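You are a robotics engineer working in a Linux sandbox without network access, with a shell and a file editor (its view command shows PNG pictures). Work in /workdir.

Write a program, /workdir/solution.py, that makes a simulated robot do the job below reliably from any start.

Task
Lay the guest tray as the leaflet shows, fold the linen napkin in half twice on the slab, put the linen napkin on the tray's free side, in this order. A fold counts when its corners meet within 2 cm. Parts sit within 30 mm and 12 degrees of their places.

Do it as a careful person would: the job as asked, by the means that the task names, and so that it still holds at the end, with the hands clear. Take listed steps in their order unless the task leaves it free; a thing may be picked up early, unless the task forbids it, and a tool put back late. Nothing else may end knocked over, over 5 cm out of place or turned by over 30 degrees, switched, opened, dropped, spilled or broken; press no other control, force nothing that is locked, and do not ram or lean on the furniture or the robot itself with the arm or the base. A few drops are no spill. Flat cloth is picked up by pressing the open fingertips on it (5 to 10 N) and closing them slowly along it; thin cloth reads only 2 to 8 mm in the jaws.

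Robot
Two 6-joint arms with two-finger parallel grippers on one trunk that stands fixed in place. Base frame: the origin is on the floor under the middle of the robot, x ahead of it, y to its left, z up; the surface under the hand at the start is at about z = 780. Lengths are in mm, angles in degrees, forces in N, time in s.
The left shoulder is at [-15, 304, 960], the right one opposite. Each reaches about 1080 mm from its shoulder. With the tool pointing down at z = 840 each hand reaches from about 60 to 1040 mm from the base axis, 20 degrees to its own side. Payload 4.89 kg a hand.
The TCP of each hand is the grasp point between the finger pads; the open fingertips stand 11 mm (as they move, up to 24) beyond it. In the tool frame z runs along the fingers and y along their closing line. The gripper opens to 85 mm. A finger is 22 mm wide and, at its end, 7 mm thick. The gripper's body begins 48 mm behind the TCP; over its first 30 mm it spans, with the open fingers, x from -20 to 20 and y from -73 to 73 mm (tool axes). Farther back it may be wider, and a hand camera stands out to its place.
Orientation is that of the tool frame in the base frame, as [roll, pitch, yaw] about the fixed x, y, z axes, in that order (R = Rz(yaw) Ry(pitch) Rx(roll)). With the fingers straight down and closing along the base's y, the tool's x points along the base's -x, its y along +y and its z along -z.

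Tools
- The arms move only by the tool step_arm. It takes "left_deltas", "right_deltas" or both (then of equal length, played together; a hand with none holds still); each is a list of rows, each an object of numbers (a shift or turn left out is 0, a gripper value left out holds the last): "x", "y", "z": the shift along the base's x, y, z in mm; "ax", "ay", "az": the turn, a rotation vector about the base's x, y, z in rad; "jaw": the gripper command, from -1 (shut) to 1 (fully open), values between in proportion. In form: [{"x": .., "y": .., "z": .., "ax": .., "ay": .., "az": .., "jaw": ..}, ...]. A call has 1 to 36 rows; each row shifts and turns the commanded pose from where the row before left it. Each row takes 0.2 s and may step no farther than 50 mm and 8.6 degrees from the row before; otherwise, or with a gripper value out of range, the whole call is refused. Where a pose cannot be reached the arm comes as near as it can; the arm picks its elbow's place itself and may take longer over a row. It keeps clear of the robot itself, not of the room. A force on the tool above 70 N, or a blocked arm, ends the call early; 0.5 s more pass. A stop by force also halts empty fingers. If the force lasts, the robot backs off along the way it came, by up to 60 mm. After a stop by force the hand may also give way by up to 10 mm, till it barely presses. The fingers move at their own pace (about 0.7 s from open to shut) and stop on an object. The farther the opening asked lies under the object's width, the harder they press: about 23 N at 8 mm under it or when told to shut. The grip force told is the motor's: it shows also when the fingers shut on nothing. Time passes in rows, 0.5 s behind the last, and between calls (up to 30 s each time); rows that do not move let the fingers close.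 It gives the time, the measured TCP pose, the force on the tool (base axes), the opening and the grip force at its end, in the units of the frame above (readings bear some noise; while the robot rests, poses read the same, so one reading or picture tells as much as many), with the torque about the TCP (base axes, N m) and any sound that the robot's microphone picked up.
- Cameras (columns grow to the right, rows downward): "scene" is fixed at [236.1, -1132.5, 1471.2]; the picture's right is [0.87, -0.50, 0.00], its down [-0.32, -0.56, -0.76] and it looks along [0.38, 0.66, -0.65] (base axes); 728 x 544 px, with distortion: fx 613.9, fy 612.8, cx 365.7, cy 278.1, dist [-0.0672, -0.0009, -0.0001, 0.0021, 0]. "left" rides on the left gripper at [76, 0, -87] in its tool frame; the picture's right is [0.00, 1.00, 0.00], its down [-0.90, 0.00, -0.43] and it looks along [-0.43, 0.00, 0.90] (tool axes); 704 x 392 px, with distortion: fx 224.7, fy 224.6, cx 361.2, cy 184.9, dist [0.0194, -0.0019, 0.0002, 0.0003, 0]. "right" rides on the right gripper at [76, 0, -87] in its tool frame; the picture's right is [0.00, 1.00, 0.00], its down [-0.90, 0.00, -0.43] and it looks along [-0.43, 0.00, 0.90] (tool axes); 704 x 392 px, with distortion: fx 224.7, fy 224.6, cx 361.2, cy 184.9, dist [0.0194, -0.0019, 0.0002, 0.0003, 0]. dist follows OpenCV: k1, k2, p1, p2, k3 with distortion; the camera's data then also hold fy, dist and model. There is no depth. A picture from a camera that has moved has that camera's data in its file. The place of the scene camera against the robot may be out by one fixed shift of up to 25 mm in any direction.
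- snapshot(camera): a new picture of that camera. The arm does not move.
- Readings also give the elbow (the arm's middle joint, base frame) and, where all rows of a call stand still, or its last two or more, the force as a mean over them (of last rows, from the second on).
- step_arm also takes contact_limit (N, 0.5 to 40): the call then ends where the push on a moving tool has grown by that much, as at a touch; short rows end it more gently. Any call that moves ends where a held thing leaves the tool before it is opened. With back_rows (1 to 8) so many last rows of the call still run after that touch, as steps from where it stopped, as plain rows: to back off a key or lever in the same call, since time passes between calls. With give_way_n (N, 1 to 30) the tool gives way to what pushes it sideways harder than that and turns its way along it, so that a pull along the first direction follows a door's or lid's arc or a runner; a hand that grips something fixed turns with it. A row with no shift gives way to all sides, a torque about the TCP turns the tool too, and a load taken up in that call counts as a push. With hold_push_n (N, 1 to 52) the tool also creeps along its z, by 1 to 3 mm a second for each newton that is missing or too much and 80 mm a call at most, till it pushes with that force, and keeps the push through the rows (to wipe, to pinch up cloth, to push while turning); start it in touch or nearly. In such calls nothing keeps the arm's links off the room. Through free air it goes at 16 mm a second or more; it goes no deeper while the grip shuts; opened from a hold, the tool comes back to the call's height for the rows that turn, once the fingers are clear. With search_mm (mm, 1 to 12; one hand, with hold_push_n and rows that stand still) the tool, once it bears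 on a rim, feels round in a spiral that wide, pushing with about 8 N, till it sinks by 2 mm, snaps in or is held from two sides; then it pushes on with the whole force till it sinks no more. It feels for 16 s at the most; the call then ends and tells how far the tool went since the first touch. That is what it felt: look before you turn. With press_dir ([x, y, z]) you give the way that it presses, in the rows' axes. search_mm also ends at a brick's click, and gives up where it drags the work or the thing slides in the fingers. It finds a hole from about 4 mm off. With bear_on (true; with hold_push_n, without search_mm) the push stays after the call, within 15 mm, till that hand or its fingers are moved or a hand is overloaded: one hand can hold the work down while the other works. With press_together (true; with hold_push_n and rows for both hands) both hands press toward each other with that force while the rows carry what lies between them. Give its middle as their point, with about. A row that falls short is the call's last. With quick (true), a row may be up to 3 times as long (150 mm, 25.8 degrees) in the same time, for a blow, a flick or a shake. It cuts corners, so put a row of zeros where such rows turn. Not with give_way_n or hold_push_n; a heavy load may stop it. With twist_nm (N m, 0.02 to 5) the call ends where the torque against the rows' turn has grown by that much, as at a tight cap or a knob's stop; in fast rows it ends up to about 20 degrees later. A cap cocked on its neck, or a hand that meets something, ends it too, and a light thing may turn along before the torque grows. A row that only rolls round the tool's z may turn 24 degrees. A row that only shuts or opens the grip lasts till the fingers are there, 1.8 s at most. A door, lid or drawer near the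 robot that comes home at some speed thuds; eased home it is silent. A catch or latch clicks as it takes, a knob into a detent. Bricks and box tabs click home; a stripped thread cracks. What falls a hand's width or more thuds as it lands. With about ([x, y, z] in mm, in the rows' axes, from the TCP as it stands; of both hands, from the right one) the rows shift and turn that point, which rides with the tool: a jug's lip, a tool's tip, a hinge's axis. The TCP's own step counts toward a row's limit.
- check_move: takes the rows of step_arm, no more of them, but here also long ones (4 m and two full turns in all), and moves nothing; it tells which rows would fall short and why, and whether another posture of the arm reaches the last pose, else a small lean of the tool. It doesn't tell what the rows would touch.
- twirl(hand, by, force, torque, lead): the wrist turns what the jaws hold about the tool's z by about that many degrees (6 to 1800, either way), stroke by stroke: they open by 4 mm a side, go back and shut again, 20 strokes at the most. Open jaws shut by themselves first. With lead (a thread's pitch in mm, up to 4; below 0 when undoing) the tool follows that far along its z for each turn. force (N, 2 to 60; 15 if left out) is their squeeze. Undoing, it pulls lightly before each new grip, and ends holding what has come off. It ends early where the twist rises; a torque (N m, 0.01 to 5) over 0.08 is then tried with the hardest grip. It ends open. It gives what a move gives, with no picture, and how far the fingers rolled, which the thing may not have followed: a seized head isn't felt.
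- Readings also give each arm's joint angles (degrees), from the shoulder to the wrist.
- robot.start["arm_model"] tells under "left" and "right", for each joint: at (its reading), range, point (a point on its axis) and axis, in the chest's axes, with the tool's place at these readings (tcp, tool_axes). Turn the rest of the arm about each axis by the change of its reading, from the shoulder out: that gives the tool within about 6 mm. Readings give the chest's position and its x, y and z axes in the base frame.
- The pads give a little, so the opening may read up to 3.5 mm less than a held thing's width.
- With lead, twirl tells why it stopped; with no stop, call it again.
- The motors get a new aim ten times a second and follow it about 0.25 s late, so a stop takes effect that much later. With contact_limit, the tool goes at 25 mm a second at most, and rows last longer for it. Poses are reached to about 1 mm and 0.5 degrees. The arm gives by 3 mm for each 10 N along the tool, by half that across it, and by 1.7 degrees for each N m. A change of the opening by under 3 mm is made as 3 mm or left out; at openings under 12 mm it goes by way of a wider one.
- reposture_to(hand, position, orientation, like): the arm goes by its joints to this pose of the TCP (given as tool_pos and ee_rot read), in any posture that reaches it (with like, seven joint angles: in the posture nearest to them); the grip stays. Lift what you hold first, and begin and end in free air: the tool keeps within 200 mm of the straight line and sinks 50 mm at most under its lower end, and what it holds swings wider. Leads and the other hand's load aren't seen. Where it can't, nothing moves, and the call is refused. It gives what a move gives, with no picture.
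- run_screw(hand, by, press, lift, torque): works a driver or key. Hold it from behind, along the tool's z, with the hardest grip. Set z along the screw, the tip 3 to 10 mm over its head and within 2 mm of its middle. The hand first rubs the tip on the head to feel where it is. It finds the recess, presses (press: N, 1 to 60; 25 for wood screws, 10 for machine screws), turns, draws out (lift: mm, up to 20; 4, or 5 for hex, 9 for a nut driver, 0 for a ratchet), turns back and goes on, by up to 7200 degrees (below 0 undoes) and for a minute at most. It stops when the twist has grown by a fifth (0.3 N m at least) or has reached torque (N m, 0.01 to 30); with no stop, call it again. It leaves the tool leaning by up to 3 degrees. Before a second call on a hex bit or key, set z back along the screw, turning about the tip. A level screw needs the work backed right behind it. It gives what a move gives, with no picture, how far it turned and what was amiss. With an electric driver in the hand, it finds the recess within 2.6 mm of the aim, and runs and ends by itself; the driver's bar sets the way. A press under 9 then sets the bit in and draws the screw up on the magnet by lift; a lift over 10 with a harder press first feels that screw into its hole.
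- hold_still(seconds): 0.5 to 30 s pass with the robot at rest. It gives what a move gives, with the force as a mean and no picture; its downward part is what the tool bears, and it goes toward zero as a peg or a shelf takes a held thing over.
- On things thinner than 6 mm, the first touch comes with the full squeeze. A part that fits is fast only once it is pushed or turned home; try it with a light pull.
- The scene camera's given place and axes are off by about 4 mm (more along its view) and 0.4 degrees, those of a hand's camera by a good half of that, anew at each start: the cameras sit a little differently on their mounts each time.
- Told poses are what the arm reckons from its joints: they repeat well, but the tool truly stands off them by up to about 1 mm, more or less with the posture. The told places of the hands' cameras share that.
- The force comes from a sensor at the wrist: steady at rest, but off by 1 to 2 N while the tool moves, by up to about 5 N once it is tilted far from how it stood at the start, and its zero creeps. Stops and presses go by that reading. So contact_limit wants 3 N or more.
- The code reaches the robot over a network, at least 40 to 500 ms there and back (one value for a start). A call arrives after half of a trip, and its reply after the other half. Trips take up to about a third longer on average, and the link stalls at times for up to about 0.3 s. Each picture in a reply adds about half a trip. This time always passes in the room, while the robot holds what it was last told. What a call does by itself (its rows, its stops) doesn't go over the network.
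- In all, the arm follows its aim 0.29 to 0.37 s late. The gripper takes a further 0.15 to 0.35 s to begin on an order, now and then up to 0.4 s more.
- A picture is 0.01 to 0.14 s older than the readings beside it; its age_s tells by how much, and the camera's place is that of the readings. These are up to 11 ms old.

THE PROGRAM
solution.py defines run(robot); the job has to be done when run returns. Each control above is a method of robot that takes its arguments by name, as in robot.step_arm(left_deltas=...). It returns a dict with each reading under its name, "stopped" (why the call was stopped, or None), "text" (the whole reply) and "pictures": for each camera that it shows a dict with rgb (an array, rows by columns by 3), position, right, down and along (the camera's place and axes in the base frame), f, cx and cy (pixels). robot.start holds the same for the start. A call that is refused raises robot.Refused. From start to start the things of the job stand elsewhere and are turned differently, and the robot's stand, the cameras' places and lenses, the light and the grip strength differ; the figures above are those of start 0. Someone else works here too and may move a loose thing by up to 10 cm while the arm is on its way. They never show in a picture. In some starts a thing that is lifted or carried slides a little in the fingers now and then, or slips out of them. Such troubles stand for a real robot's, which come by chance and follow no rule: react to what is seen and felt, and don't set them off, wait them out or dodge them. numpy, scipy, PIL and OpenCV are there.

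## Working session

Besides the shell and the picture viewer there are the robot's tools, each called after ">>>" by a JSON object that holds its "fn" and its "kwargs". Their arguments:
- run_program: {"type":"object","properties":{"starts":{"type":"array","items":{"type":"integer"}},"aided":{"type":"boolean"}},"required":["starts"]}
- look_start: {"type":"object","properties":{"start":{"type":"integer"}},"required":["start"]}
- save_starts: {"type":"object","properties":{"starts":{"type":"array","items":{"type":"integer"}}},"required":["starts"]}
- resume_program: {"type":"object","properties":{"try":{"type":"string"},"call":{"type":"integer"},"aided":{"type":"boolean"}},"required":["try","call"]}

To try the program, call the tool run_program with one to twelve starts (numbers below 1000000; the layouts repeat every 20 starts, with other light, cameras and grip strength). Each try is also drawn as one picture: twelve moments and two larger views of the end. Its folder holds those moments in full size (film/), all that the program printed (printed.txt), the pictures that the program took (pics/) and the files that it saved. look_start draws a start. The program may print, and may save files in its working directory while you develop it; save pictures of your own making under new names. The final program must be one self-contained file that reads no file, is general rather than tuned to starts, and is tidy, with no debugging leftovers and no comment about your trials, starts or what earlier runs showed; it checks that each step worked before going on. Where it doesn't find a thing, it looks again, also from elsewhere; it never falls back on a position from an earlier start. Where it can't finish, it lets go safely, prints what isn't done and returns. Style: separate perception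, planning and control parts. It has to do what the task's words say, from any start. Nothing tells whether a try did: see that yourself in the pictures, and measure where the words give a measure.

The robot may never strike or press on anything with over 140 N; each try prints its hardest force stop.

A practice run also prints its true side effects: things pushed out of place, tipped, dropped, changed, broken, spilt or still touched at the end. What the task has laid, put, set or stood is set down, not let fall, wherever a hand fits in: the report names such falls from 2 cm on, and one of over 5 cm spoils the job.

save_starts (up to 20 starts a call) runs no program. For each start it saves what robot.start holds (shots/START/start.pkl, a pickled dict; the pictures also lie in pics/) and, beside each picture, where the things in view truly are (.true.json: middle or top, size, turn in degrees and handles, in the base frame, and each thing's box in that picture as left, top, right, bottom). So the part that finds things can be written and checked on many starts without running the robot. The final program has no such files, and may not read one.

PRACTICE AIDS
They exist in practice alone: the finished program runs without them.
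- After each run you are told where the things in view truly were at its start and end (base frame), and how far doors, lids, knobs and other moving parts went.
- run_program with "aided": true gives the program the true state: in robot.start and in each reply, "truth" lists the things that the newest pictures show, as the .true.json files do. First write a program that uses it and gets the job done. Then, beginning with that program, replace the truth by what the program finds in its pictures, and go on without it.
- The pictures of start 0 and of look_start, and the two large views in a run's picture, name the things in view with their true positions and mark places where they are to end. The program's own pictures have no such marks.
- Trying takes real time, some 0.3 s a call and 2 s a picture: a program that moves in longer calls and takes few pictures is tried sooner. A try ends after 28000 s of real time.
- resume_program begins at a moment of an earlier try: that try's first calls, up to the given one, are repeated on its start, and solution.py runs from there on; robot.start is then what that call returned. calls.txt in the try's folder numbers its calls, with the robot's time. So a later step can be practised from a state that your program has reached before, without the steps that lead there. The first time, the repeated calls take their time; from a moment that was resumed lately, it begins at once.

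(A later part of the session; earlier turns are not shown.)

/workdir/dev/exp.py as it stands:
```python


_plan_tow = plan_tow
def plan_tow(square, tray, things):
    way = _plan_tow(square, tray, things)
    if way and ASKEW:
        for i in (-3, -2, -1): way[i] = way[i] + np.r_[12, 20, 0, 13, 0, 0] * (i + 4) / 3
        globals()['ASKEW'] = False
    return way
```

```bash
cd /workdir && wc -l src/* dev/*.py && cat build.sh
```

```text
   104 src/a_common.py
   220 src/b_perception.py
   119 src/c_cloth_view.py
   246 src/d_planning.py
   232 src/e_cloth_plan.py
   160 src/f_control.py
   222 src/g_tray.py
   296 src/h_napkin.py
    26 dev/arms.py
    47 dev/base0.py
   187 dev/base1.py
     9 dev/big.py
    18 dev/c1.py
    20 dev/c2.py
    26 dev/cv.py
    18 dev/d1.py
    27 dev/e1.py
    19 dev/e2.py
    67 dev/e3.py
     7 dev/ev.py
     9 dev/exp.py
    90 dev/fold.py
    11 dev/geo.py
    13 dev/grip2.py
    16 dev/k1.py
    12 dev/mont.py
     9 dev/mont2.py
    19 dev/ortho.py
    13 dev/pairs.py
    39 dev/pt.py
     7 dev/raw.py
     8 dev/ridge.py
    21 dev/seq.py
     9 dev/shots.py
    19 dev/sq.py
    21 dev/st.py
     5 dev/sub.py
    13 dev/tc.py
     7 dev/tc2.py
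    24 dev/tk.py
    29 dev/variants.py
   116 dev/wrap.py
     9 dev/zoom.py
  2589 total
#!/bin/bash
# ./build.sh          final file;  ./build.sh dev   with logging wrapper and dev/variants.py
cd /workdir; cat src/*.py > solution.py
if [ "$1" = dev ]; then cat dev/variants.py dev/exp.py dev/wrap.py >> solution.py; rm -f tmp/v/*; fi
python -m py_compile solution.py && wc -l solution.py
```

```bash
cd /workdir && cat src/h_napkin.py
```

```text
# ---------------------------------------------------------------- the job: the napkin

# The time on the robot's clock after which the napkin is not taken up anew.
PATIENCE = 3000


class Napkin:
    """Spreads, folds and serves the napkin, and looks at it after every move."""

    def __init__(self, arms, table):
        self.arms, self.table = arms, table
        self.seen, self.draped, self.creased, self.setbacks = None, False, False, 0
        # The directions in which the cloth's own corners and the spine of its second fold lie.
        self.corner_side, self.spine = 90, None

    @property
    def things(self):
        return self.table.things("napkin")

    @property
    def bench(self):
        return bench_of(self.table.tray)

    @property
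    def leeway(self):
        """By how much the checks on the way ease, once much handling has wrinkled the cloth."""
        return np.clip(self.setbacks - 2, 0, 6)

    def look(self, xy, distance=400, **manner):
        table = self.table
        for _ in range(3):
            view = table.look_at(xy, distance, ahead=0.17, **manner)
            seen = napkin_silhouette(view, xy, 300, table.foot_at(xy, "napkin"), table.is_slab)
            if seen and seen.whole:
                break
            if not seen:
                table.overviews.clear()
                table.search("napkin", xy)
            xy, distance = seen.centre if seen else table.known["napkin"].xy, 470
        if not seen:
            raise Failure("the napkin is not to be seen")
        self.seen, table.known["napkin"] = seen, Thing("napkin", seen.centre)
        return seen

    def measure(self):
        """The napkin's rectangle from two opposite sides, which cancels the camera's offset."""
        (first, half), (second, other_half) = (self.look(self.seen.centre, 380, hand="left", yaw=yaw).rectangle()
                                               for yaw in (90, -90))
        turn = first.turn + wrap(second.turn - first.turn, 90) / 2
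        return replace(first, xy=(first.xy + second.xy) / 2, turn=turn), (half + other_half) / 2

    def curled_corners(self, limit):
        """The corners that stand up, as told by how far they shift between views from two sides."""
        box, half = self.seen.rectangle()
        along = 90 + wrap(box.turn, 90)
        views = [self.table.look_at(box.xy + aside * towards(along), 390, ahead=0.17, yaw=along - 90) for aside in (-190, 190)]
        seen = [napkin_silhouette(view, box.xy, 300, allowed=self.table.is_slab) for view in views]
        if not all(seen):
            return []
        parallax = (views[1].position - views[0].position)[:2] @ towards(along) / (views[0].position[2] - SLAB)
        heights = (seen[0].overhangs(along) - seen[1].overhangs(along)) * CORNER_SIGNS[:, 0] / parallax
        corners = corners_of(replace(box, turn=along), half if abs(wrap(box.turn - along, 180)) < 45 else half[::-1])
        return corners[heights > limit]

    def carry(self, drape, stretch=False):
        """Pinch, lift and lay the cloth. Returns the hands that laid it and still hold it."""
        arms, hands = self.arms, list(drape.grips)

        def follow(way, **options):
            return arms.move({hand: [poses[hand] for poses in way] for hand in hands}, **options)

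        def lift(way, step):
            """Cloth that slides in a grip ends the move early, but may still be held."""
            arrived = any(arms.holding(hands) and follow(way, step=step) for _ in range(2))
            arms.tighten(hands)
            return arrived and arms.holding(hands)

        if not arms.travel(drape.hover(SLAB + 70), self.things, drape.bite):
            return []
        follow([drape.hover(SLAB + 6)], step=20)
        if not (arms.pinch(drape.slackening()) if drape.bite == BITE else arms.gather(hands)):
            return []
        more = -drape.slack
        if not lift(drape.lifting(more)[:1], 20):
            follow([drape.poses(drape.middle, SLAB + 12, 0, more)], step=20)
            return []
        if lift(drape.lifting(more)[1:], 30) and stretch:
            follow(drape.lifting(345 - drape.span)[-1:], step=1.6, contact_limit=3.5)
            more = length(fingertips(arms.pose(hands[0])) - fingertips(arms.pose(hands[1]))) - drape.span - 8
            follow(drape.lifting(more)[-1:])
        for _ in hands:
            if not any(arms.holding([hand]) for hand in hands) or follow(drape.laying(more), step=22):
                break
        return [hand for hand in hands if arms.holding([hand])]

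    def set_tips_down(self, hands, centre):
        """Set held tips down moving inward, and stroke them out, so that they are not tucked under."""
        paths, shifts = {}, {}
        for hand in hands:
            p = self.arms.pose(hand)
            tip, closing = fingertips(p), towards(p[3] + 90)
            out = closing * np.clip(1.5 * (closing @ towards(bearing(tip - centre))), -1, 1)
            lean = towards(p[3]) * (towards(p[3]) @ p[4:])
            paths[hand] = [tip_pose(tip - back * out, SLAB + z, p[3], lean) for back, z in ((0, 18), (14, 5))]
            shifts[hand] = 39 * out
        self.arms.move(paths, step=6)
        self.arms.smooth(shifts, 0, 50)

    def let_go(self, drape, laid):
        self.arms.withdraw(drape.grips, 35)
        if laid:
            self.draped, self.corner_side = True, drape.heading + 180
        self.look(drape.laid_centre if laid else self.seen.centre)

    def lay_out(self, drape):
        """Drape the cloth to open it. Returns the point at which the first hand has left its tip."""
        holding = self.carry(drape, stretch=len(drape.grips) == 2)
        if holding:
            self.set_tips_down(holding, drape.laid_centre)
        else:
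            self.arms.grip(drape.grips, 30)
            self.corner_side += 45
        tip = fingertips(self.arms.pose(next(iter(drape.grips))))
        self.let_go(drape, bool(holding))
        return tip

    def blunt_corners(self, limit):
        """The corners that the cloth does not fill to a point, each with how far it falls short."""
        corners = corners_of(*self.seen.rectangle())
        faults = self.seen.gaps(corners) + [(self.seen.bluntness(corner) - 20) / 4 for corner in corners]
        return [(corner, fault) for corner, fault in zip(corners, faults) if fault > limit]

    def stroke(self, corner, inset, opening):
        inward = bearing(self.seen.centre - corner)
        for hand, above in plan_stroke(corner + inset * towards(inward), inward, self.things).items():
            self.arms.travel({hand: above}, self.things, opening)
            self.arms.move({hand: [raised(above, -62)]}, step=20)
            self.arms.smooth({hand: max(inset - 42, 10) * towards(inward + 180)}, opening, 70, 6)
            self.arms.withdraw([hand], 30)

    def iron(self):
        """Stroke the corners out and down; True if the napkin then lies flat and square."""
        for inset, opening, limit in ((52, 0, 7), (40, 26, 9), (35, 0, 9)):
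            corners = self.blunt_corners(limit)
            for corner, fault in corners:
                self.stroke(corner, max(inset, 2 * fault + 8), opening)
            if corners:
                self.look(self.seen.centre)
            if not self.lies_open() or opening and self.blunt_corners(25):
                return False
        curled = self.curled_corners(6) if self.is_square() else []
        for corner in curled:
            self.stroke(corner, 35, 0)
        if len(curled):
            self.look(self.seen.centre)
        return self.is_square()

    def has_shape(self, sides, under, over, gap, leeway=0):
        """Whether the napkin was last seen as a full rectangle with about these sides."""
        box, half = self.seen.rectangle()
        excess, gaps = 2 * half - sides, self.seen.gaps(corners_of(box, half))
        return max(-excess.min() - under, excess.max() - over, gaps.max() - gap) < leeway

    def is_square(self):
        return self.has_shape((NAPKIN, NAPKIN), 13, 12, 11, self.leeway) and not self.blunt_corners(11 + self.leeway / 4)

    def lies_open(self):
        return self.seen.area > 0.86 * NAPKIN ** 2 and self.seen.rectangle()[1][1] > NAPKIN / 2 - 12

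    def is_doubled(self):
        """Whether the plies of a fold that is to be undone still lie on each other."""
        sides = cv2.minAreaRect(self.seen.border.astype(np.float32))[1]
        return self.creased and min(sides) < 165 and self.seen.area > 0.7 * np.prod(sides)

    def next_drape(self, by_two_tips):
        """Open cloth that cannot be ironed is turned over; other cloth is taken where its own corners lie."""
        plan = self.bench, self.things
        tips = sorted(self.seen.tips(), key=lambda tip: tip.angle / 3 - tip.xy @ towards(self.corner_side))
        return (self.lies_open() and plan_turning_over(self.seen, *plan)
                or by_two_tips and tips and plan_spread(self.seen, tips[0], *plan)
                or plan_hang(self.seen, tips, *plan))

    def spread(self):
        """Hang the napkin by tips until it lies open: what trails behind a drape is a true corner."""
        spreads = doubled = 0
        while True:
            on_bench = self.draped and length(self.seen.centre - self.bench) < 200
            if on_bench and self.lies_open():
                if self.iron():
                    return
                spreads, self.setbacks = 0, self.setbacks + 1
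            if self.arms.readings["clock"] > PATIENCE:
                raise Failure("the napkin does not lie open")
            drape = self.next_drape(on_bench and (spreads < 4 or spreads < 7 and self.seen.area > 0.6 * NAPKIN ** 2))
            spreads = spreads + 1 if len(drape.grips) == 2 else 0
            tip = self.lay_out(drape)
            doubled = doubled + 1 if self.is_doubled() else 0
            if doubled % 5:
                self.corner_side = bearing(tip - self.seen.centre)

    def fold_once(self):
        drape = plan_first_fold(*self.measure(), self.corner_side, self.bench, self.things)
        if not drape:
            self.draped = False
            return False
        holding, self.creased = self.carry(drape), True
        self.arms.grip(HANDS, 30)
        self.let_go(drape, bool(holding))
        return len(holding) == 2 and self.has_shape((NAPKIN, NAPKIN / 2), 10, 8, 10, self.leeway / 2)

    def fold_again(self):
        self.table.check_tray()
        drape = plan_second_fold(*self.measure(), self.table.tray, self.things)
        if not drape:
            return False
        holding = self.carry(drape)
        self.arms.grip(HANDS, 20)
        self.arms.withdraw(HANDS, 50)
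        if not holding:
            self.look(self.seen.centre)
            return False
        self.draped, self.spine = False, drape.heading
        self.corner_side = self.spine + 135 * np.sign(wrap(self.corner_side - self.spine))
        self.look_at_square(drape.laid_centre)
        return len(holding) == 2 and self.is_folded(5.5)

    def look_at_square(self, xy):
        """The twice folded napkin, its turn pointing to its spine."""
        box, _ = self.look(xy, 230, hand="right", yaw=self.spine).rectangle()
        return replace(box, turn=self.spine + wrap(box.turn - self.spine, 90), foot=self.table.foot_at(box.xy, "napkin"))

    def is_folded(self, gap):
        """Plies that are out of register widen the square and leave gaps at its corners."""
        return self.has_shape((NAPKIN / 2, NAPKIN / 2), 8, 10, gap) and not self.blunt_corners(6.5)

    def tow(self, way, force):
        """Draw the napkin along the way by a pleat. Returns where its middle should then be."""
        arms, (grasp, *way) = self.arms, way
        arms.travel({"right": raised(grasp, 46)}, self.things, PLEAT)
        arms.move({"right": [grasp]}, step=15)
        if arms.pleat("right", force) and arms.haul("right", way):
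            arms.smooth({"right": np.zeros(2)}, 12, PLEAT + 16, 6)
        else:
            arms.grip(["right"], 30)
        middle = fingertips(arms.pose("right")) - (NAPKIN / 4 - PLEAT_INSET) * towards(self.spine)
        arms.withdraw(["right"], 50)
        return middle

    def slide(self, first, last):
        arms = self.arms
        arms.travel({"right": raised(first, 46)}, self.things, BITE)
        arms.move({"right": [first]}, step=15)
        arms.press({"right": rows_between(in_steps([[first, last]], 6, 3)[0]) + [row()] * 2}, 5)
        arms.withdraw(["right"], 50)
        return self.table.tray.point(*FREE_SIDE)

    def serve(self):
        """Bring the folded napkin to the tray's free side; True if it lies there, still folded."""
        table, xy = self.table, self.seen.centre
        for attempt in range(6):
            table.check_tray()
            square = self.look_at_square(xy)
            off, askew = length(table.tray.local(square.xy) - FREE_SIDE), abs(wrap(square.turn - table.tray.turn))
            if off < 19 + attempt and askew < 8.5 + attempt / 2:
                return self.is_folded(6.5)
            plan = plan_slide if off < 80 else plan_tow
            way = self.has_shape((NAPKIN / 2, NAPKIN / 2), 20, 16, 16) and plan(square, table.tray, self.things)
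            if not way:
                break
            xy = self.slide(*way) if plan is plan_slide else self.tow(way, 9 if attempt else 4.5)
        return False

    def fold_and_serve(self):
        self.look(self.table.known["napkin"].xy, 360)
        for _ in range(12):
            self.spread()
            if self.fold_once() and self.fold_again() and self.serve():
                return
            self.setbacks += 1
        raise Failure("the napkin's corners do not meet")


def run(robot):
    arms = Arms(robot)
    table = Table(arms)
    steps = {"laying the tray": lambda: lay_tray(arms, table),
             "folding the napkin and putting it on the tray": Napkin(arms, table).fold_and_serve,
             "the last check of the tray": lambda: check_laid_tray(arms, table)}
    try:
        for name, step in list(steps.items()):
            step()
            del steps[name]
    except (Failure, robot.Refused) as trouble:
        print(f"Stopped: {trouble}. Not done: {'; '.join(steps)}.")
        arms.set_down()
    arms.travel({}, table.things())
```

```bash
cd /workdir && cat src/a_common.py src/f_control.py src/g_tray.py
```

```text
"""Lay the guest tray, fold the linen napkin twice on the slab and put it on the tray.

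Lengths are in mm, angles in degrees, places in the robot's base frame. A hand pose is
[x, y, z, yaw, lean_x, lean_y]: the tool points down, is turned by yaw, and its fingers then
lean toward (lean_x, lean_y) by the length of that vector.
"""
from dataclasses import dataclass, replace
from itertools import product

import cv2
import numpy as np
from scipy.sparse.csgraph import shortest_path
from scipy.spatial.transform import Rotation

SLAB = 780.0
UP = np.array([0.0, 0.0, 1.0])
HANDS = ("left", "right")


class Failure(Exception):
    """A step of the job cannot be done."""


# ---------------------------------------------------------------- geometry

def wrap(angle, period=360):
    return (angle + period / 2) % period - period / 2


def towards(angle):
    return np.stack([np.cos(np.radians(angle)), np.sin(np.radians(angle))], -1)


def bearing(vector):
    return np.degrees(np.arctan2(vector[1], vector[0]))


def length(vector):
    return np.linalg.norm(vector, axis=-1)


def at_height(xy, z):
    xy = np.asarray(xy, float)[..., :2]
    return np.concatenate([xy, np.broadcast_to(z, xy.shape[:-1])[..., None]], -1)


def pose(xy, z, yaw=0.0, lean=(0.0, 0.0)):
    return np.array([xy[0], xy[1], z, yaw, lean[0], lean[1]], float)


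def tool_axes(p):
    """The tool's x, y and z axes as columns."""
    c, s = towards(p[3])
    upright = np.array([[-c, -s, 0.0], [-s, c, 0.0], [0.0, 0.0, -1.0]])
    return cv2.Rodrigues(np.radians([p[5], -p[4], 0.0]))[0] @ upright


def shifted(p, shift):
    return p + np.r_[shift, 0.0, 0.0, 0.0]


def raised(p, rise):
    return shifted(p, rise * UP)


def at_level(p, z):
    return raised(p, z - p[2])


def drawn_back(p, distance):
    return shifted(p, -distance * tool_axes(p)[:, 2])


def finger_reach(opening):
    """How far the fingertips stand beyond the TCP."""
    return np.sqrt(57.5 ** 2 - (opening / 2 - 5.5) ** 2) - 33


def tip_pose(xy, z, yaw, lean=(0.0, 0.0), opening=0.0):
    """The pose that has the fingertips at the given point."""
    return drawn_back(pose(xy, z, yaw, lean), finger_reach(opening))


def fingertips(p):
    """Where the shut fingertips are, seen from above."""
    return drawn_back(p, -finger_reach(0))[:2]


@dataclass
class Thing:
    """An object as seen. Its turn points along its handle, its spout or its long side."""
    kind: str
    xy: np.ndarray
    turn: float = 0.0
    foot: float = SLAB
    score: float = 1.0

    def point(self, u, v):
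        return self.xy + u * towards(self.turn) + v * towards(self.turn + 90)

    def local(self, xy):
        return (xy - self.xy) @ np.stack([towards(self.turn), towards(self.turn + 90)], -1)


# ---------------------------------------------------------------- control

def jaw(opening):
    return float(np.clip(opening / 42.5 - 1, -1, 1))


def row(shift=(0, 0, 0), turn=(0, 0, 0)):
    return dict(zip(("x", "y", "z", "ax", "ay", "az"), map(float, (*shift, *turn))))


def rows_between(poses):
    return [row(b[:3] - a[:3], Rotation.from_matrix(tool_axes(b) @ tool_axes(a).T).as_rotvec())
            for a, b in zip(poses, poses[1:])]


class Arms:
    """Both arms, with their latest readings."""

    def __init__(self, robot):
        self.robot, self.readings = robot, robot.start
        self.camera_offsets = {hand: np.zeros(3) for hand in HANDS}

    def pose(self, hand):
        axes = Rotation.from_euler("xyz", self.readings[f"{hand}_ee_rot"], degrees=True).as_matrix()
        lean = np.degrees(np.arccos(np.clip(-axes[2, 2], -1, 1))) * towards(bearing(axes[:, 2]))
        yaw = -bearing(tool_axes(pose((0, 0), 0, 0, lean)).T @ axes[:, 0])
        joints = self.readings[f"{hand}_joint angles"]
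        wound = SIDES[hand] * (joints[6] - joints[0])
        return np.r_[self.readings[f"{hand}_tool_pos"], wound + wrap(yaw - wound), lean]

    def poses(self):
        return {hand: self.pose(hand) for hand in HANDS}

    def opening(self, hand):
        return self.readings[f"{hand}_width"]

    def look(self, hand):
        picture = self.robot.snapshot(camera=hand)["pictures"][hand]
        return View(picture, self.pose(hand), self.opening(hand), self.camera_offsets[hand])

    def send(self, rows, **options):
        """Play the hands' rows; False if something stopped them."""
        for first in range(0, len(next(iter(rows.values()))), 36):
            self.readings = self.robot.step_arm(**{f"{hand}_deltas": rows[hand][first:first + 36] for hand in rows},
                                                **options)
            if self.readings["stopped"]:
                return False
        return True

    def move(self, paths, step=40, opening=None, **options):
        """Take the hands through their poses together; False if they did not get to the last."""
        cut = in_steps([[self.pose(hand), *path] for hand, path in paths.items()], step, 8)
        rows = {hand: rows_between(poses) for hand, poses in zip(paths, cut)}
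        for hand in paths if opening is not None else ():
            rows[hand][0]["jaw"] = jaw(opening)
        return self.send(rows, **options) and all(
            length(self.pose(hand)[:3] - path[-1][:3]) < 8 for hand, path in paths.items())

    def grip(self, hands, opening):
        self.send({hand: [{"jaw": jaw(opening)}] for hand in hands})

    def withdraw(self, hands, distance=0.0):
        """Draw the fingers back along themselves, then up to the travelling level."""
        backs = {hand: drawn_back(self.pose(hand), distance) for hand in hands}
        self.move({hand: [p, at_level(p, max(p[2], TRAVEL_LEVEL))] for hand, p in backs.items()}, step=25)

    def travel(self, goals, things, opening=85, rest=True):
        """Bring empty hands to their poses; a hand that has none goes to rest, or else stays."""
        resting = {hand: resting_pose(hand) for hand in HANDS if rest and hand not in goals}
        paths, room = transit(self.poses(), goals | resting, things, opening)
        if room < 4 and resting and goals:
            self.move(transit(self.poses(), resting, things, opening)[0])
            paths, room = transit(self.poses(), goals, things, opening)
        return self.move(paths, opening=opening)

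    def press(self, rows, force=8):
        """Come down on cloth, and play the hands' rows while pressing on it."""
        for part in ({hand: [row()] * 5 for hand in rows}, rows):
            self.send(part, hold_push_n=force, press_dir=[0, 0, -1])

    def bite(self, shifts):
        """Press the open fingertips on cloth, shift them and shut them along it."""
        closing = [{"jaw": jaw(opening)} for opening in (*np.linspace(BITE - 4, 12, 6), 0)]
        self.press({hand: [row(at_height(shift / 3, 0.0))] * 3 + closing for hand, shift in shifts.items()})
        self.send({hand: [row(3 * UP), row(), row()] for hand in shifts})
        self.grip(shifts, 0)

    def pinch(self, shifts):
        """Take hold of one ply, with a second bite for a hand that hardly has any; True if all hold it."""
        self.bite(shifts)
        weak = {hand: np.zeros(2) for hand in shifts if self.opening(hand) < 1.3}
        if weak:
            self.send({hand: [row(2 * UP), {"jaw": jaw(BITE)}] for hand in weak})
            self.bite(weak)
        return self.holding(shifts)

    def work_jaws(self, hands, first, last):
        """Press the fingertips on cloth, which then follows them as they close or open."""
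        openings = np.linspace(first, last, 1 + int(abs(last - first) / 4))[1:]
        self.press({hand: [{"jaw": jaw(opening)} for opening in openings] + [row()] * 2 for hand in hands})

    def raise_ridge(self, hands, first, last):
        self.work_jaws(hands, first, last)
        self.send({hand: [row(3 * UP), row(), row()] for hand in hands})

    def gather(self, hands):
        """Take hold of two plies. A crease made first lets the wide bite raise them as one ridge."""
        self.send({hand: [row(7 * UP), row(), {"jaw": jaw(BITE + 1)}] for hand in hands})
        self.work_jaws(hands, BITE, 12)
        self.smooth({hand: np.zeros(2) for hand in hands}, 14, BITE + 3)
        self.send({hand: [row(7 * UP), row(), {"jaw": jaw(WIDE_BITE)}] + [row()] * 3 + [row(-6 * UP)] for hand in hands})
        self.raise_ridge(hands, WIDE_BITE, 12)
        return self.clasp(hands, (4.0, 9, 3.0), 1.5)

    def pleat(self, hand, force):
        """Take hold of four plies."""
        self.raise_ridge([hand], PLEAT, 16)
        return self.clasp([hand], (12, 8, 4, 0), force) and self.holding([hand])

    def haul(self, hand, way):
        """Follow the way with held cloth, and grip harder if it slackens; True if it got there."""
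        for _ in range(3):
            if self.move({hand: way}, step=14):
                return True
            self.grip([hand], 0)
            if not self.holding([hand]):
                break
            way = [p for p in way if length(p[:2] - way[-1][:2]) <= length(self.pose(hand)[:2] - way[-1][:2])]
        return False

    def clasp(self, hands, openings, force):
        """Try the openings until the jaws press with this force; a hard squeeze would wedge inner plies out."""
        for opening in openings:
            self.grip(hands, opening)
            hands = [hand for hand in hands if self.readings[f"{hand}_grip_force"] < force]
            if not hands:
                return True
        return False

    def tighten(self, hands):
        slack = [hand for hand in hands if self.readings[f"{hand}_grip_force"] < 0.8]
        if slack:
            self.grip(slack, 0)

    def holding(self, hands):
        return all(0.6 < self.opening(hand) < 16 for hand in hands)

    def smooth(self, shifts, first, last, force=8):
        """Press the fingertips on cloth and open them along it, while the hands shift."""
        openings = np.linspace(max(first + 5, 14), last, round((last - first) / 6))
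        self.press({hand: [dict(row(at_height(shift / len(openings), 0.0)), jaw=jaw(opening)) for opening in openings]
                    + [row()] * 3 for hand, shift in shifts.items()}, force)

    def set_down(self):
        """Lower whatever a hand still holds until it rests, and let go of it."""
        for hand in HANDS:
            if self.opening(hand) > 0.6 and self.readings[f"{hand}_grip_force"] > 0.9:
                self.move({hand: [at_level(self.pose(hand), SLAB + 30)]}, step=5, contact_limit=5)
                self.grip([hand], self.opening(hand) + 16)
                self.withdraw([hand], 25)
# ---------------------------------------------------------------- the job: laying the tray

CONVINCING = {"tray": 0.5, "leaflet": 0.4, "cup": 0.55, "creamer": 0.42, "saucer": 0.55, "tea cake": 0.4, "rice cake": 0.4}
SYMMETRY = {"cup": 360, "creamer": 360, "saucer": 1, "tea cake": 180, "rice cake": 180}
# Where the camera looks for things, from the middle of the tray.
SEARCH_SPOTS = ([(40, 280), (230, -180), (-40, -360)], [(0, 0), (260, 220), (-110, 400), (380, -330)])


class Table:
    """What stands where on the slab, kept up to date by looking."""

    def __init__(self, arms):
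        self.arms, self.known, self.overviews = arms, {}, {}

    @property
    def tray(self):
        return self.known["tray"]

    def things(self, but=None):
        return [thing for name, thing in self.known.items() if name != but]

    def look_at(self, xy, distance, hand=None, **manner):
        hand = hand or ("left" if xy[1] > -30 else "right")
        self.arms.travel({hand: viewpoint(hand, np.asarray(xy, float), distance, **manner)}, self.things())
        return self.arms.look(hand)

    def find_tray(self):
        spots = [self.tray.xy] if "tray" in self.known else []
        for spot in spots + [np.array(p) for p in ((500, -310), (500, 0), (500, -620), (750, -310), (500, 310))]:
            for rough in find([self.look_at(spot, 540, ahead=0.22)], "tray", spot, (160, 220))[:1]:
                self.known["tray"] = rough
                if rough.score > 0.25 and self.confirm_tray():
                    return
        raise Failure("the tray is not to be seen")

    def confirm_tray(self):
        tray = refine([self.look_at(self.tray.xy, 420, ahead=0.2)], self.tray)
        if tray.score > 0.35 and length(tray.xy - self.tray.xy) < 25:
            self.known["tray"], self.known["surroundings"] = tray, replace(tray, kind="surroundings")
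        return self.tray is tray

    def check_tray(self):
        """Look at the tray again; where it has been moved, what stands on it has moved along."""
        before = self.tray
        riding = {name: thing for name, thing in self.known.items() if thing.kind in POSTS and self.on_tray(thing.xy)}
        if not self.confirm_tray():
            self.find_tray()
        if length(self.tray.xy - before.xy) > 8:
            for name, thing in riding.items():
                self.known[name] = replace(thing, xy=self.tray.point(*before.local(thing.xy)),
                                           turn=thing.turn + self.tray.turn - before.turn)

    def find_leaflet(self):
        for aside in (20, 180, -140):
            self.arms.travel({"right": pose(self.tray.xy + (90, aside), SLAB + 340, 0, (45, 0))}, self.things())
            found = find([self.arms.look("right")], "leaflet", self.tray.xy + (320, aside + 30), (110, 160))
            if found and found[0].score > CONVINCING["leaflet"]:
                self.known["leaflet"] = found[0]
                return

    def on_tray(self, xy, margin=0.0):
        return (abs(self.tray.local(xy)) < np.array([216, 152]) + margin).all(-1)

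    def is_slab(self, xy):
        """Whether points lie on the stretch of slab round the tray, where the job's things can be."""
        bounds = [thing for thing in self.things() if thing.kind in ("leaflet", "surroundings")]
        return (clearance(at_height(xy, SLAB + 10), bounds) > 8) & (xy[..., 0] > self.tray.xy[0] - 260)

    def foot_at(self, xy, name):
        """The height of what a part at this point stands on."""
        feet = [thing.foot + BEARS[thing.kind] for thing in self.things(name)
                if "cake" in name and thing.kind in BEARS and length(thing.xy - xy) < 35]
        return max(feet + [TRAY_FLOOR if self.on_tray(xy) else SLAB])

    def is_taken(self, thing, name):
        """Whether another known thing stands where this one was seen."""
        others = [t for t in self.things(name) if t.kind in POSTS and not ("cake" in name and t.kind in BEARS)]
        return clearance(at_height(thing.xy, SLAB + 10), others) < 5

    def candidates(self, view, name, middle, extent, foot):
        kind = name.rstrip(" 12")
        feet = (SLAB, TRAY_FLOOR) if kind == "saucer" else (foot,)
        found = [thing for foot in feet for thing in find([view], kind, middle, extent, foot, self.is_slab)]
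        found = [refine([view], replace(thing, foot=self.foot_at(thing.xy, name))) for thing in found
                 if kind != "saucer" or self.on_tray(thing.xy) == (thing.foot > SLAB)]
        return sorted((thing for thing in found if not self.is_taken(thing, name)), key=lambda thing: -thing.score)

    def examine(self, name, guess):
        """Look closely for a part where it is thought to be; True if it is there or near."""
        for _ in range(2):
            view = self.look_at(guess.xy, 230 + guess.foot - SLAB)
            found = self.candidates(view, name, guess.xy, 125, guess.foot)
            if not found or found[0].score < 0.7 * CONVINCING[guess.kind]:
                return False
            off, guess = length(found[0].xy - guess.xy), found[0]
            if off < 35:
                break
        if guess.score < CONVINCING[guess.kind]:
            return False
        if guess.kind == "cup":
            guess.turn = handle_turn(view, guess)[0]
        self.known[name] = guess
        return True

    def overview(self, spot):
        key = tuple(np.round(spot))
        if key not in self.overviews:
            self.overviews[key] = self.look_at(spot, 430, ahead=0.2)
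        return self.overviews[key]

    def search(self, name, *spots):
        """Look over the slab from more and more places until the thing is found."""
        self.known.pop(name, None)
        for group in [spots] + [self.tray.xy + offsets for offsets in SEARCH_SPOTS]:
            if name == "napkin":
                found = [napkin_silhouette(self.overview(spot), spot, 300, allowed=self.is_slab) for spot in group]
                if any(found):
                    self.known[name] = Thing(name, max(filter(None, found), key=lambda seen: seen.area).centre)
                    return
                continue
            found = [thing for spot in group for thing in self.candidates(self.overview(spot), name, spot, (200, 260), SLAB)]
            for thing in sorted(found, key=lambda thing: -thing.score)[:3]:
                if thing.score > 0.7 * CONVINCING[thing.kind] and self.examine(name, thing):
                    return
        raise Failure(f"the {name} is not to be seen")

    def locate(self, name, *spots):
        self.overviews.clear()
        if not any(self.examine(name, replace(self.known[name], xy=spot, foot=self.foot_at(spot, name))) for spot in spots):
            self.search(name, *spots)

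    def calibrate(self, hand, thing):
        """See a thing from two opposite sides: half the difference is the camera's offset on its mount."""
        first, second = (refine([self.look_at(thing.xy, 240, hand, yaw=yaw * SIDES[hand])], thing) for yaw in (90, -90))
        if min(first.score, second.score) > 0.5:
            self.arms.camera_offsets[hand] += at_height(second.xy - first.xy, 0.0) / 2 @ tool_axes(self.arms.pose(hand))
        return replace(thing, xy=(first.xy + second.xy) / 2)

    def survey(self):
        self.find_tray()
        self.find_leaflet()
        self.search("napkin")
        self.search("saucer")
        for hand in HANDS:
            self.known["saucer"] = self.calibrate(hand, self.known["saucer"])
        for name in ("cup 1", "cup 2", "creamer", "tea cake", "rice cake"):
            self.search(name)
        cups = sorted((self.known["cup 1"], self.known["cup 2"]), key=lambda cup: self.tray.local(cup.xy)[0])
        self.known["cup 1"], self.known["cup 2"] = cups


def goal_of(table, name):
    """Where the leaflet wants a part; the cakes go on the middle of what bears them."""
    place, turn = LEAFLET[name]
    xy = table.known[STANDS_ON[name]].xy if name in STANDS_ON else table.tray.point(*place)
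    return Thing(table.known[name].kind, xy, table.tray.turn + turn, table.foot_at(xy, name))


def is_laid(table, name, distance, angle):
    thing, goal = table.known[name], goal_of(table, name)
    return length(thing.xy - goal.xy) < distance and abs(wrap(thing.turn - goal.turn, SYMMETRY[thing.kind])) < angle


def carry_part(arms, table, name):
    """One try at taking a part to its place. Returns the points near which it should now be."""
    thing, goal, things = table.known[name], goal_of(table, name), table.things(name)
    grip = GRIPS[thing.kind]
    hand, (grasp, *way, release) = plan_carry(thing, goal, things)
    arms.travel({hand: raised(drawn_back(grasp, grip.slide), 58)}, table.things(), grip.wide)
    seen = refine([arms.look(hand)], thing)
    if seen.score < 0.25 or length(seen.xy - thing.xy) > 10:
        return [thing.xy]
    grasp, way[0] = (shifted(p, at_height(seen.xy - thing.xy, 0.0)) for p in (grasp, way[0]))

    def is_held():
        return grip.thickness[0] < arms.opening(hand) < grip.thickness[1]

    def let_go(opening):
        arms.grip([hand], opening)
        arms.withdraw([hand], grip.slide)

    if arms.move({hand: [drawn_back(grasp, grip.slide), grasp]}, step=5, contact_limit=6):
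        arms.grip([hand], 0)
    if not is_held() or abs(arms.opening(hand) - grip.wide) < 4:
        let_go(grip.wide)
        return [thing.xy]
    arms.move({hand: way}, step=32)
    if not is_held():
        lost = arms.pose(hand)[:2] + thing.xy - grasp[:2]
        let_go(grip.wide)
        return [lost, thing.xy]
    if arms.move({hand: [way[-1], raised(release, 12)]}, step=5, contact_limit=5):
        arms.move({hand: [raised(release, -8)]}, step=2, contact_limit=4)
    let_go(grip.loose)
    return [goal.xy]


def lay_part(arms, table, name):
    for attempt in range(7):
        if is_laid(table, name, *((12, 6) if attempt < 3 else (22, 10))):
            return
        table.check_tray()
        table.locate(name, *carry_part(arms, table, name))
    if not is_laid(table, name, 28, 12):
        raise Failure(f"the {name} is not in its place")


def lay_tray(arms, table):
    table.survey()
    for name in LEAFLET:
        lay_part(arms, table, name)


def check_laid_tray(arms, table):
    """Look at the parts that nothing covers once more, and put back one that has left its place."""
    table.check_tray()
    for name in [name for name in LEAFLET if name not in STANDS_ON.values()]:
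        table.locate(name, table.known[name].xy)
        if not is_laid(table, name, 24, 11):
            lay_part(arms, table, name)
```

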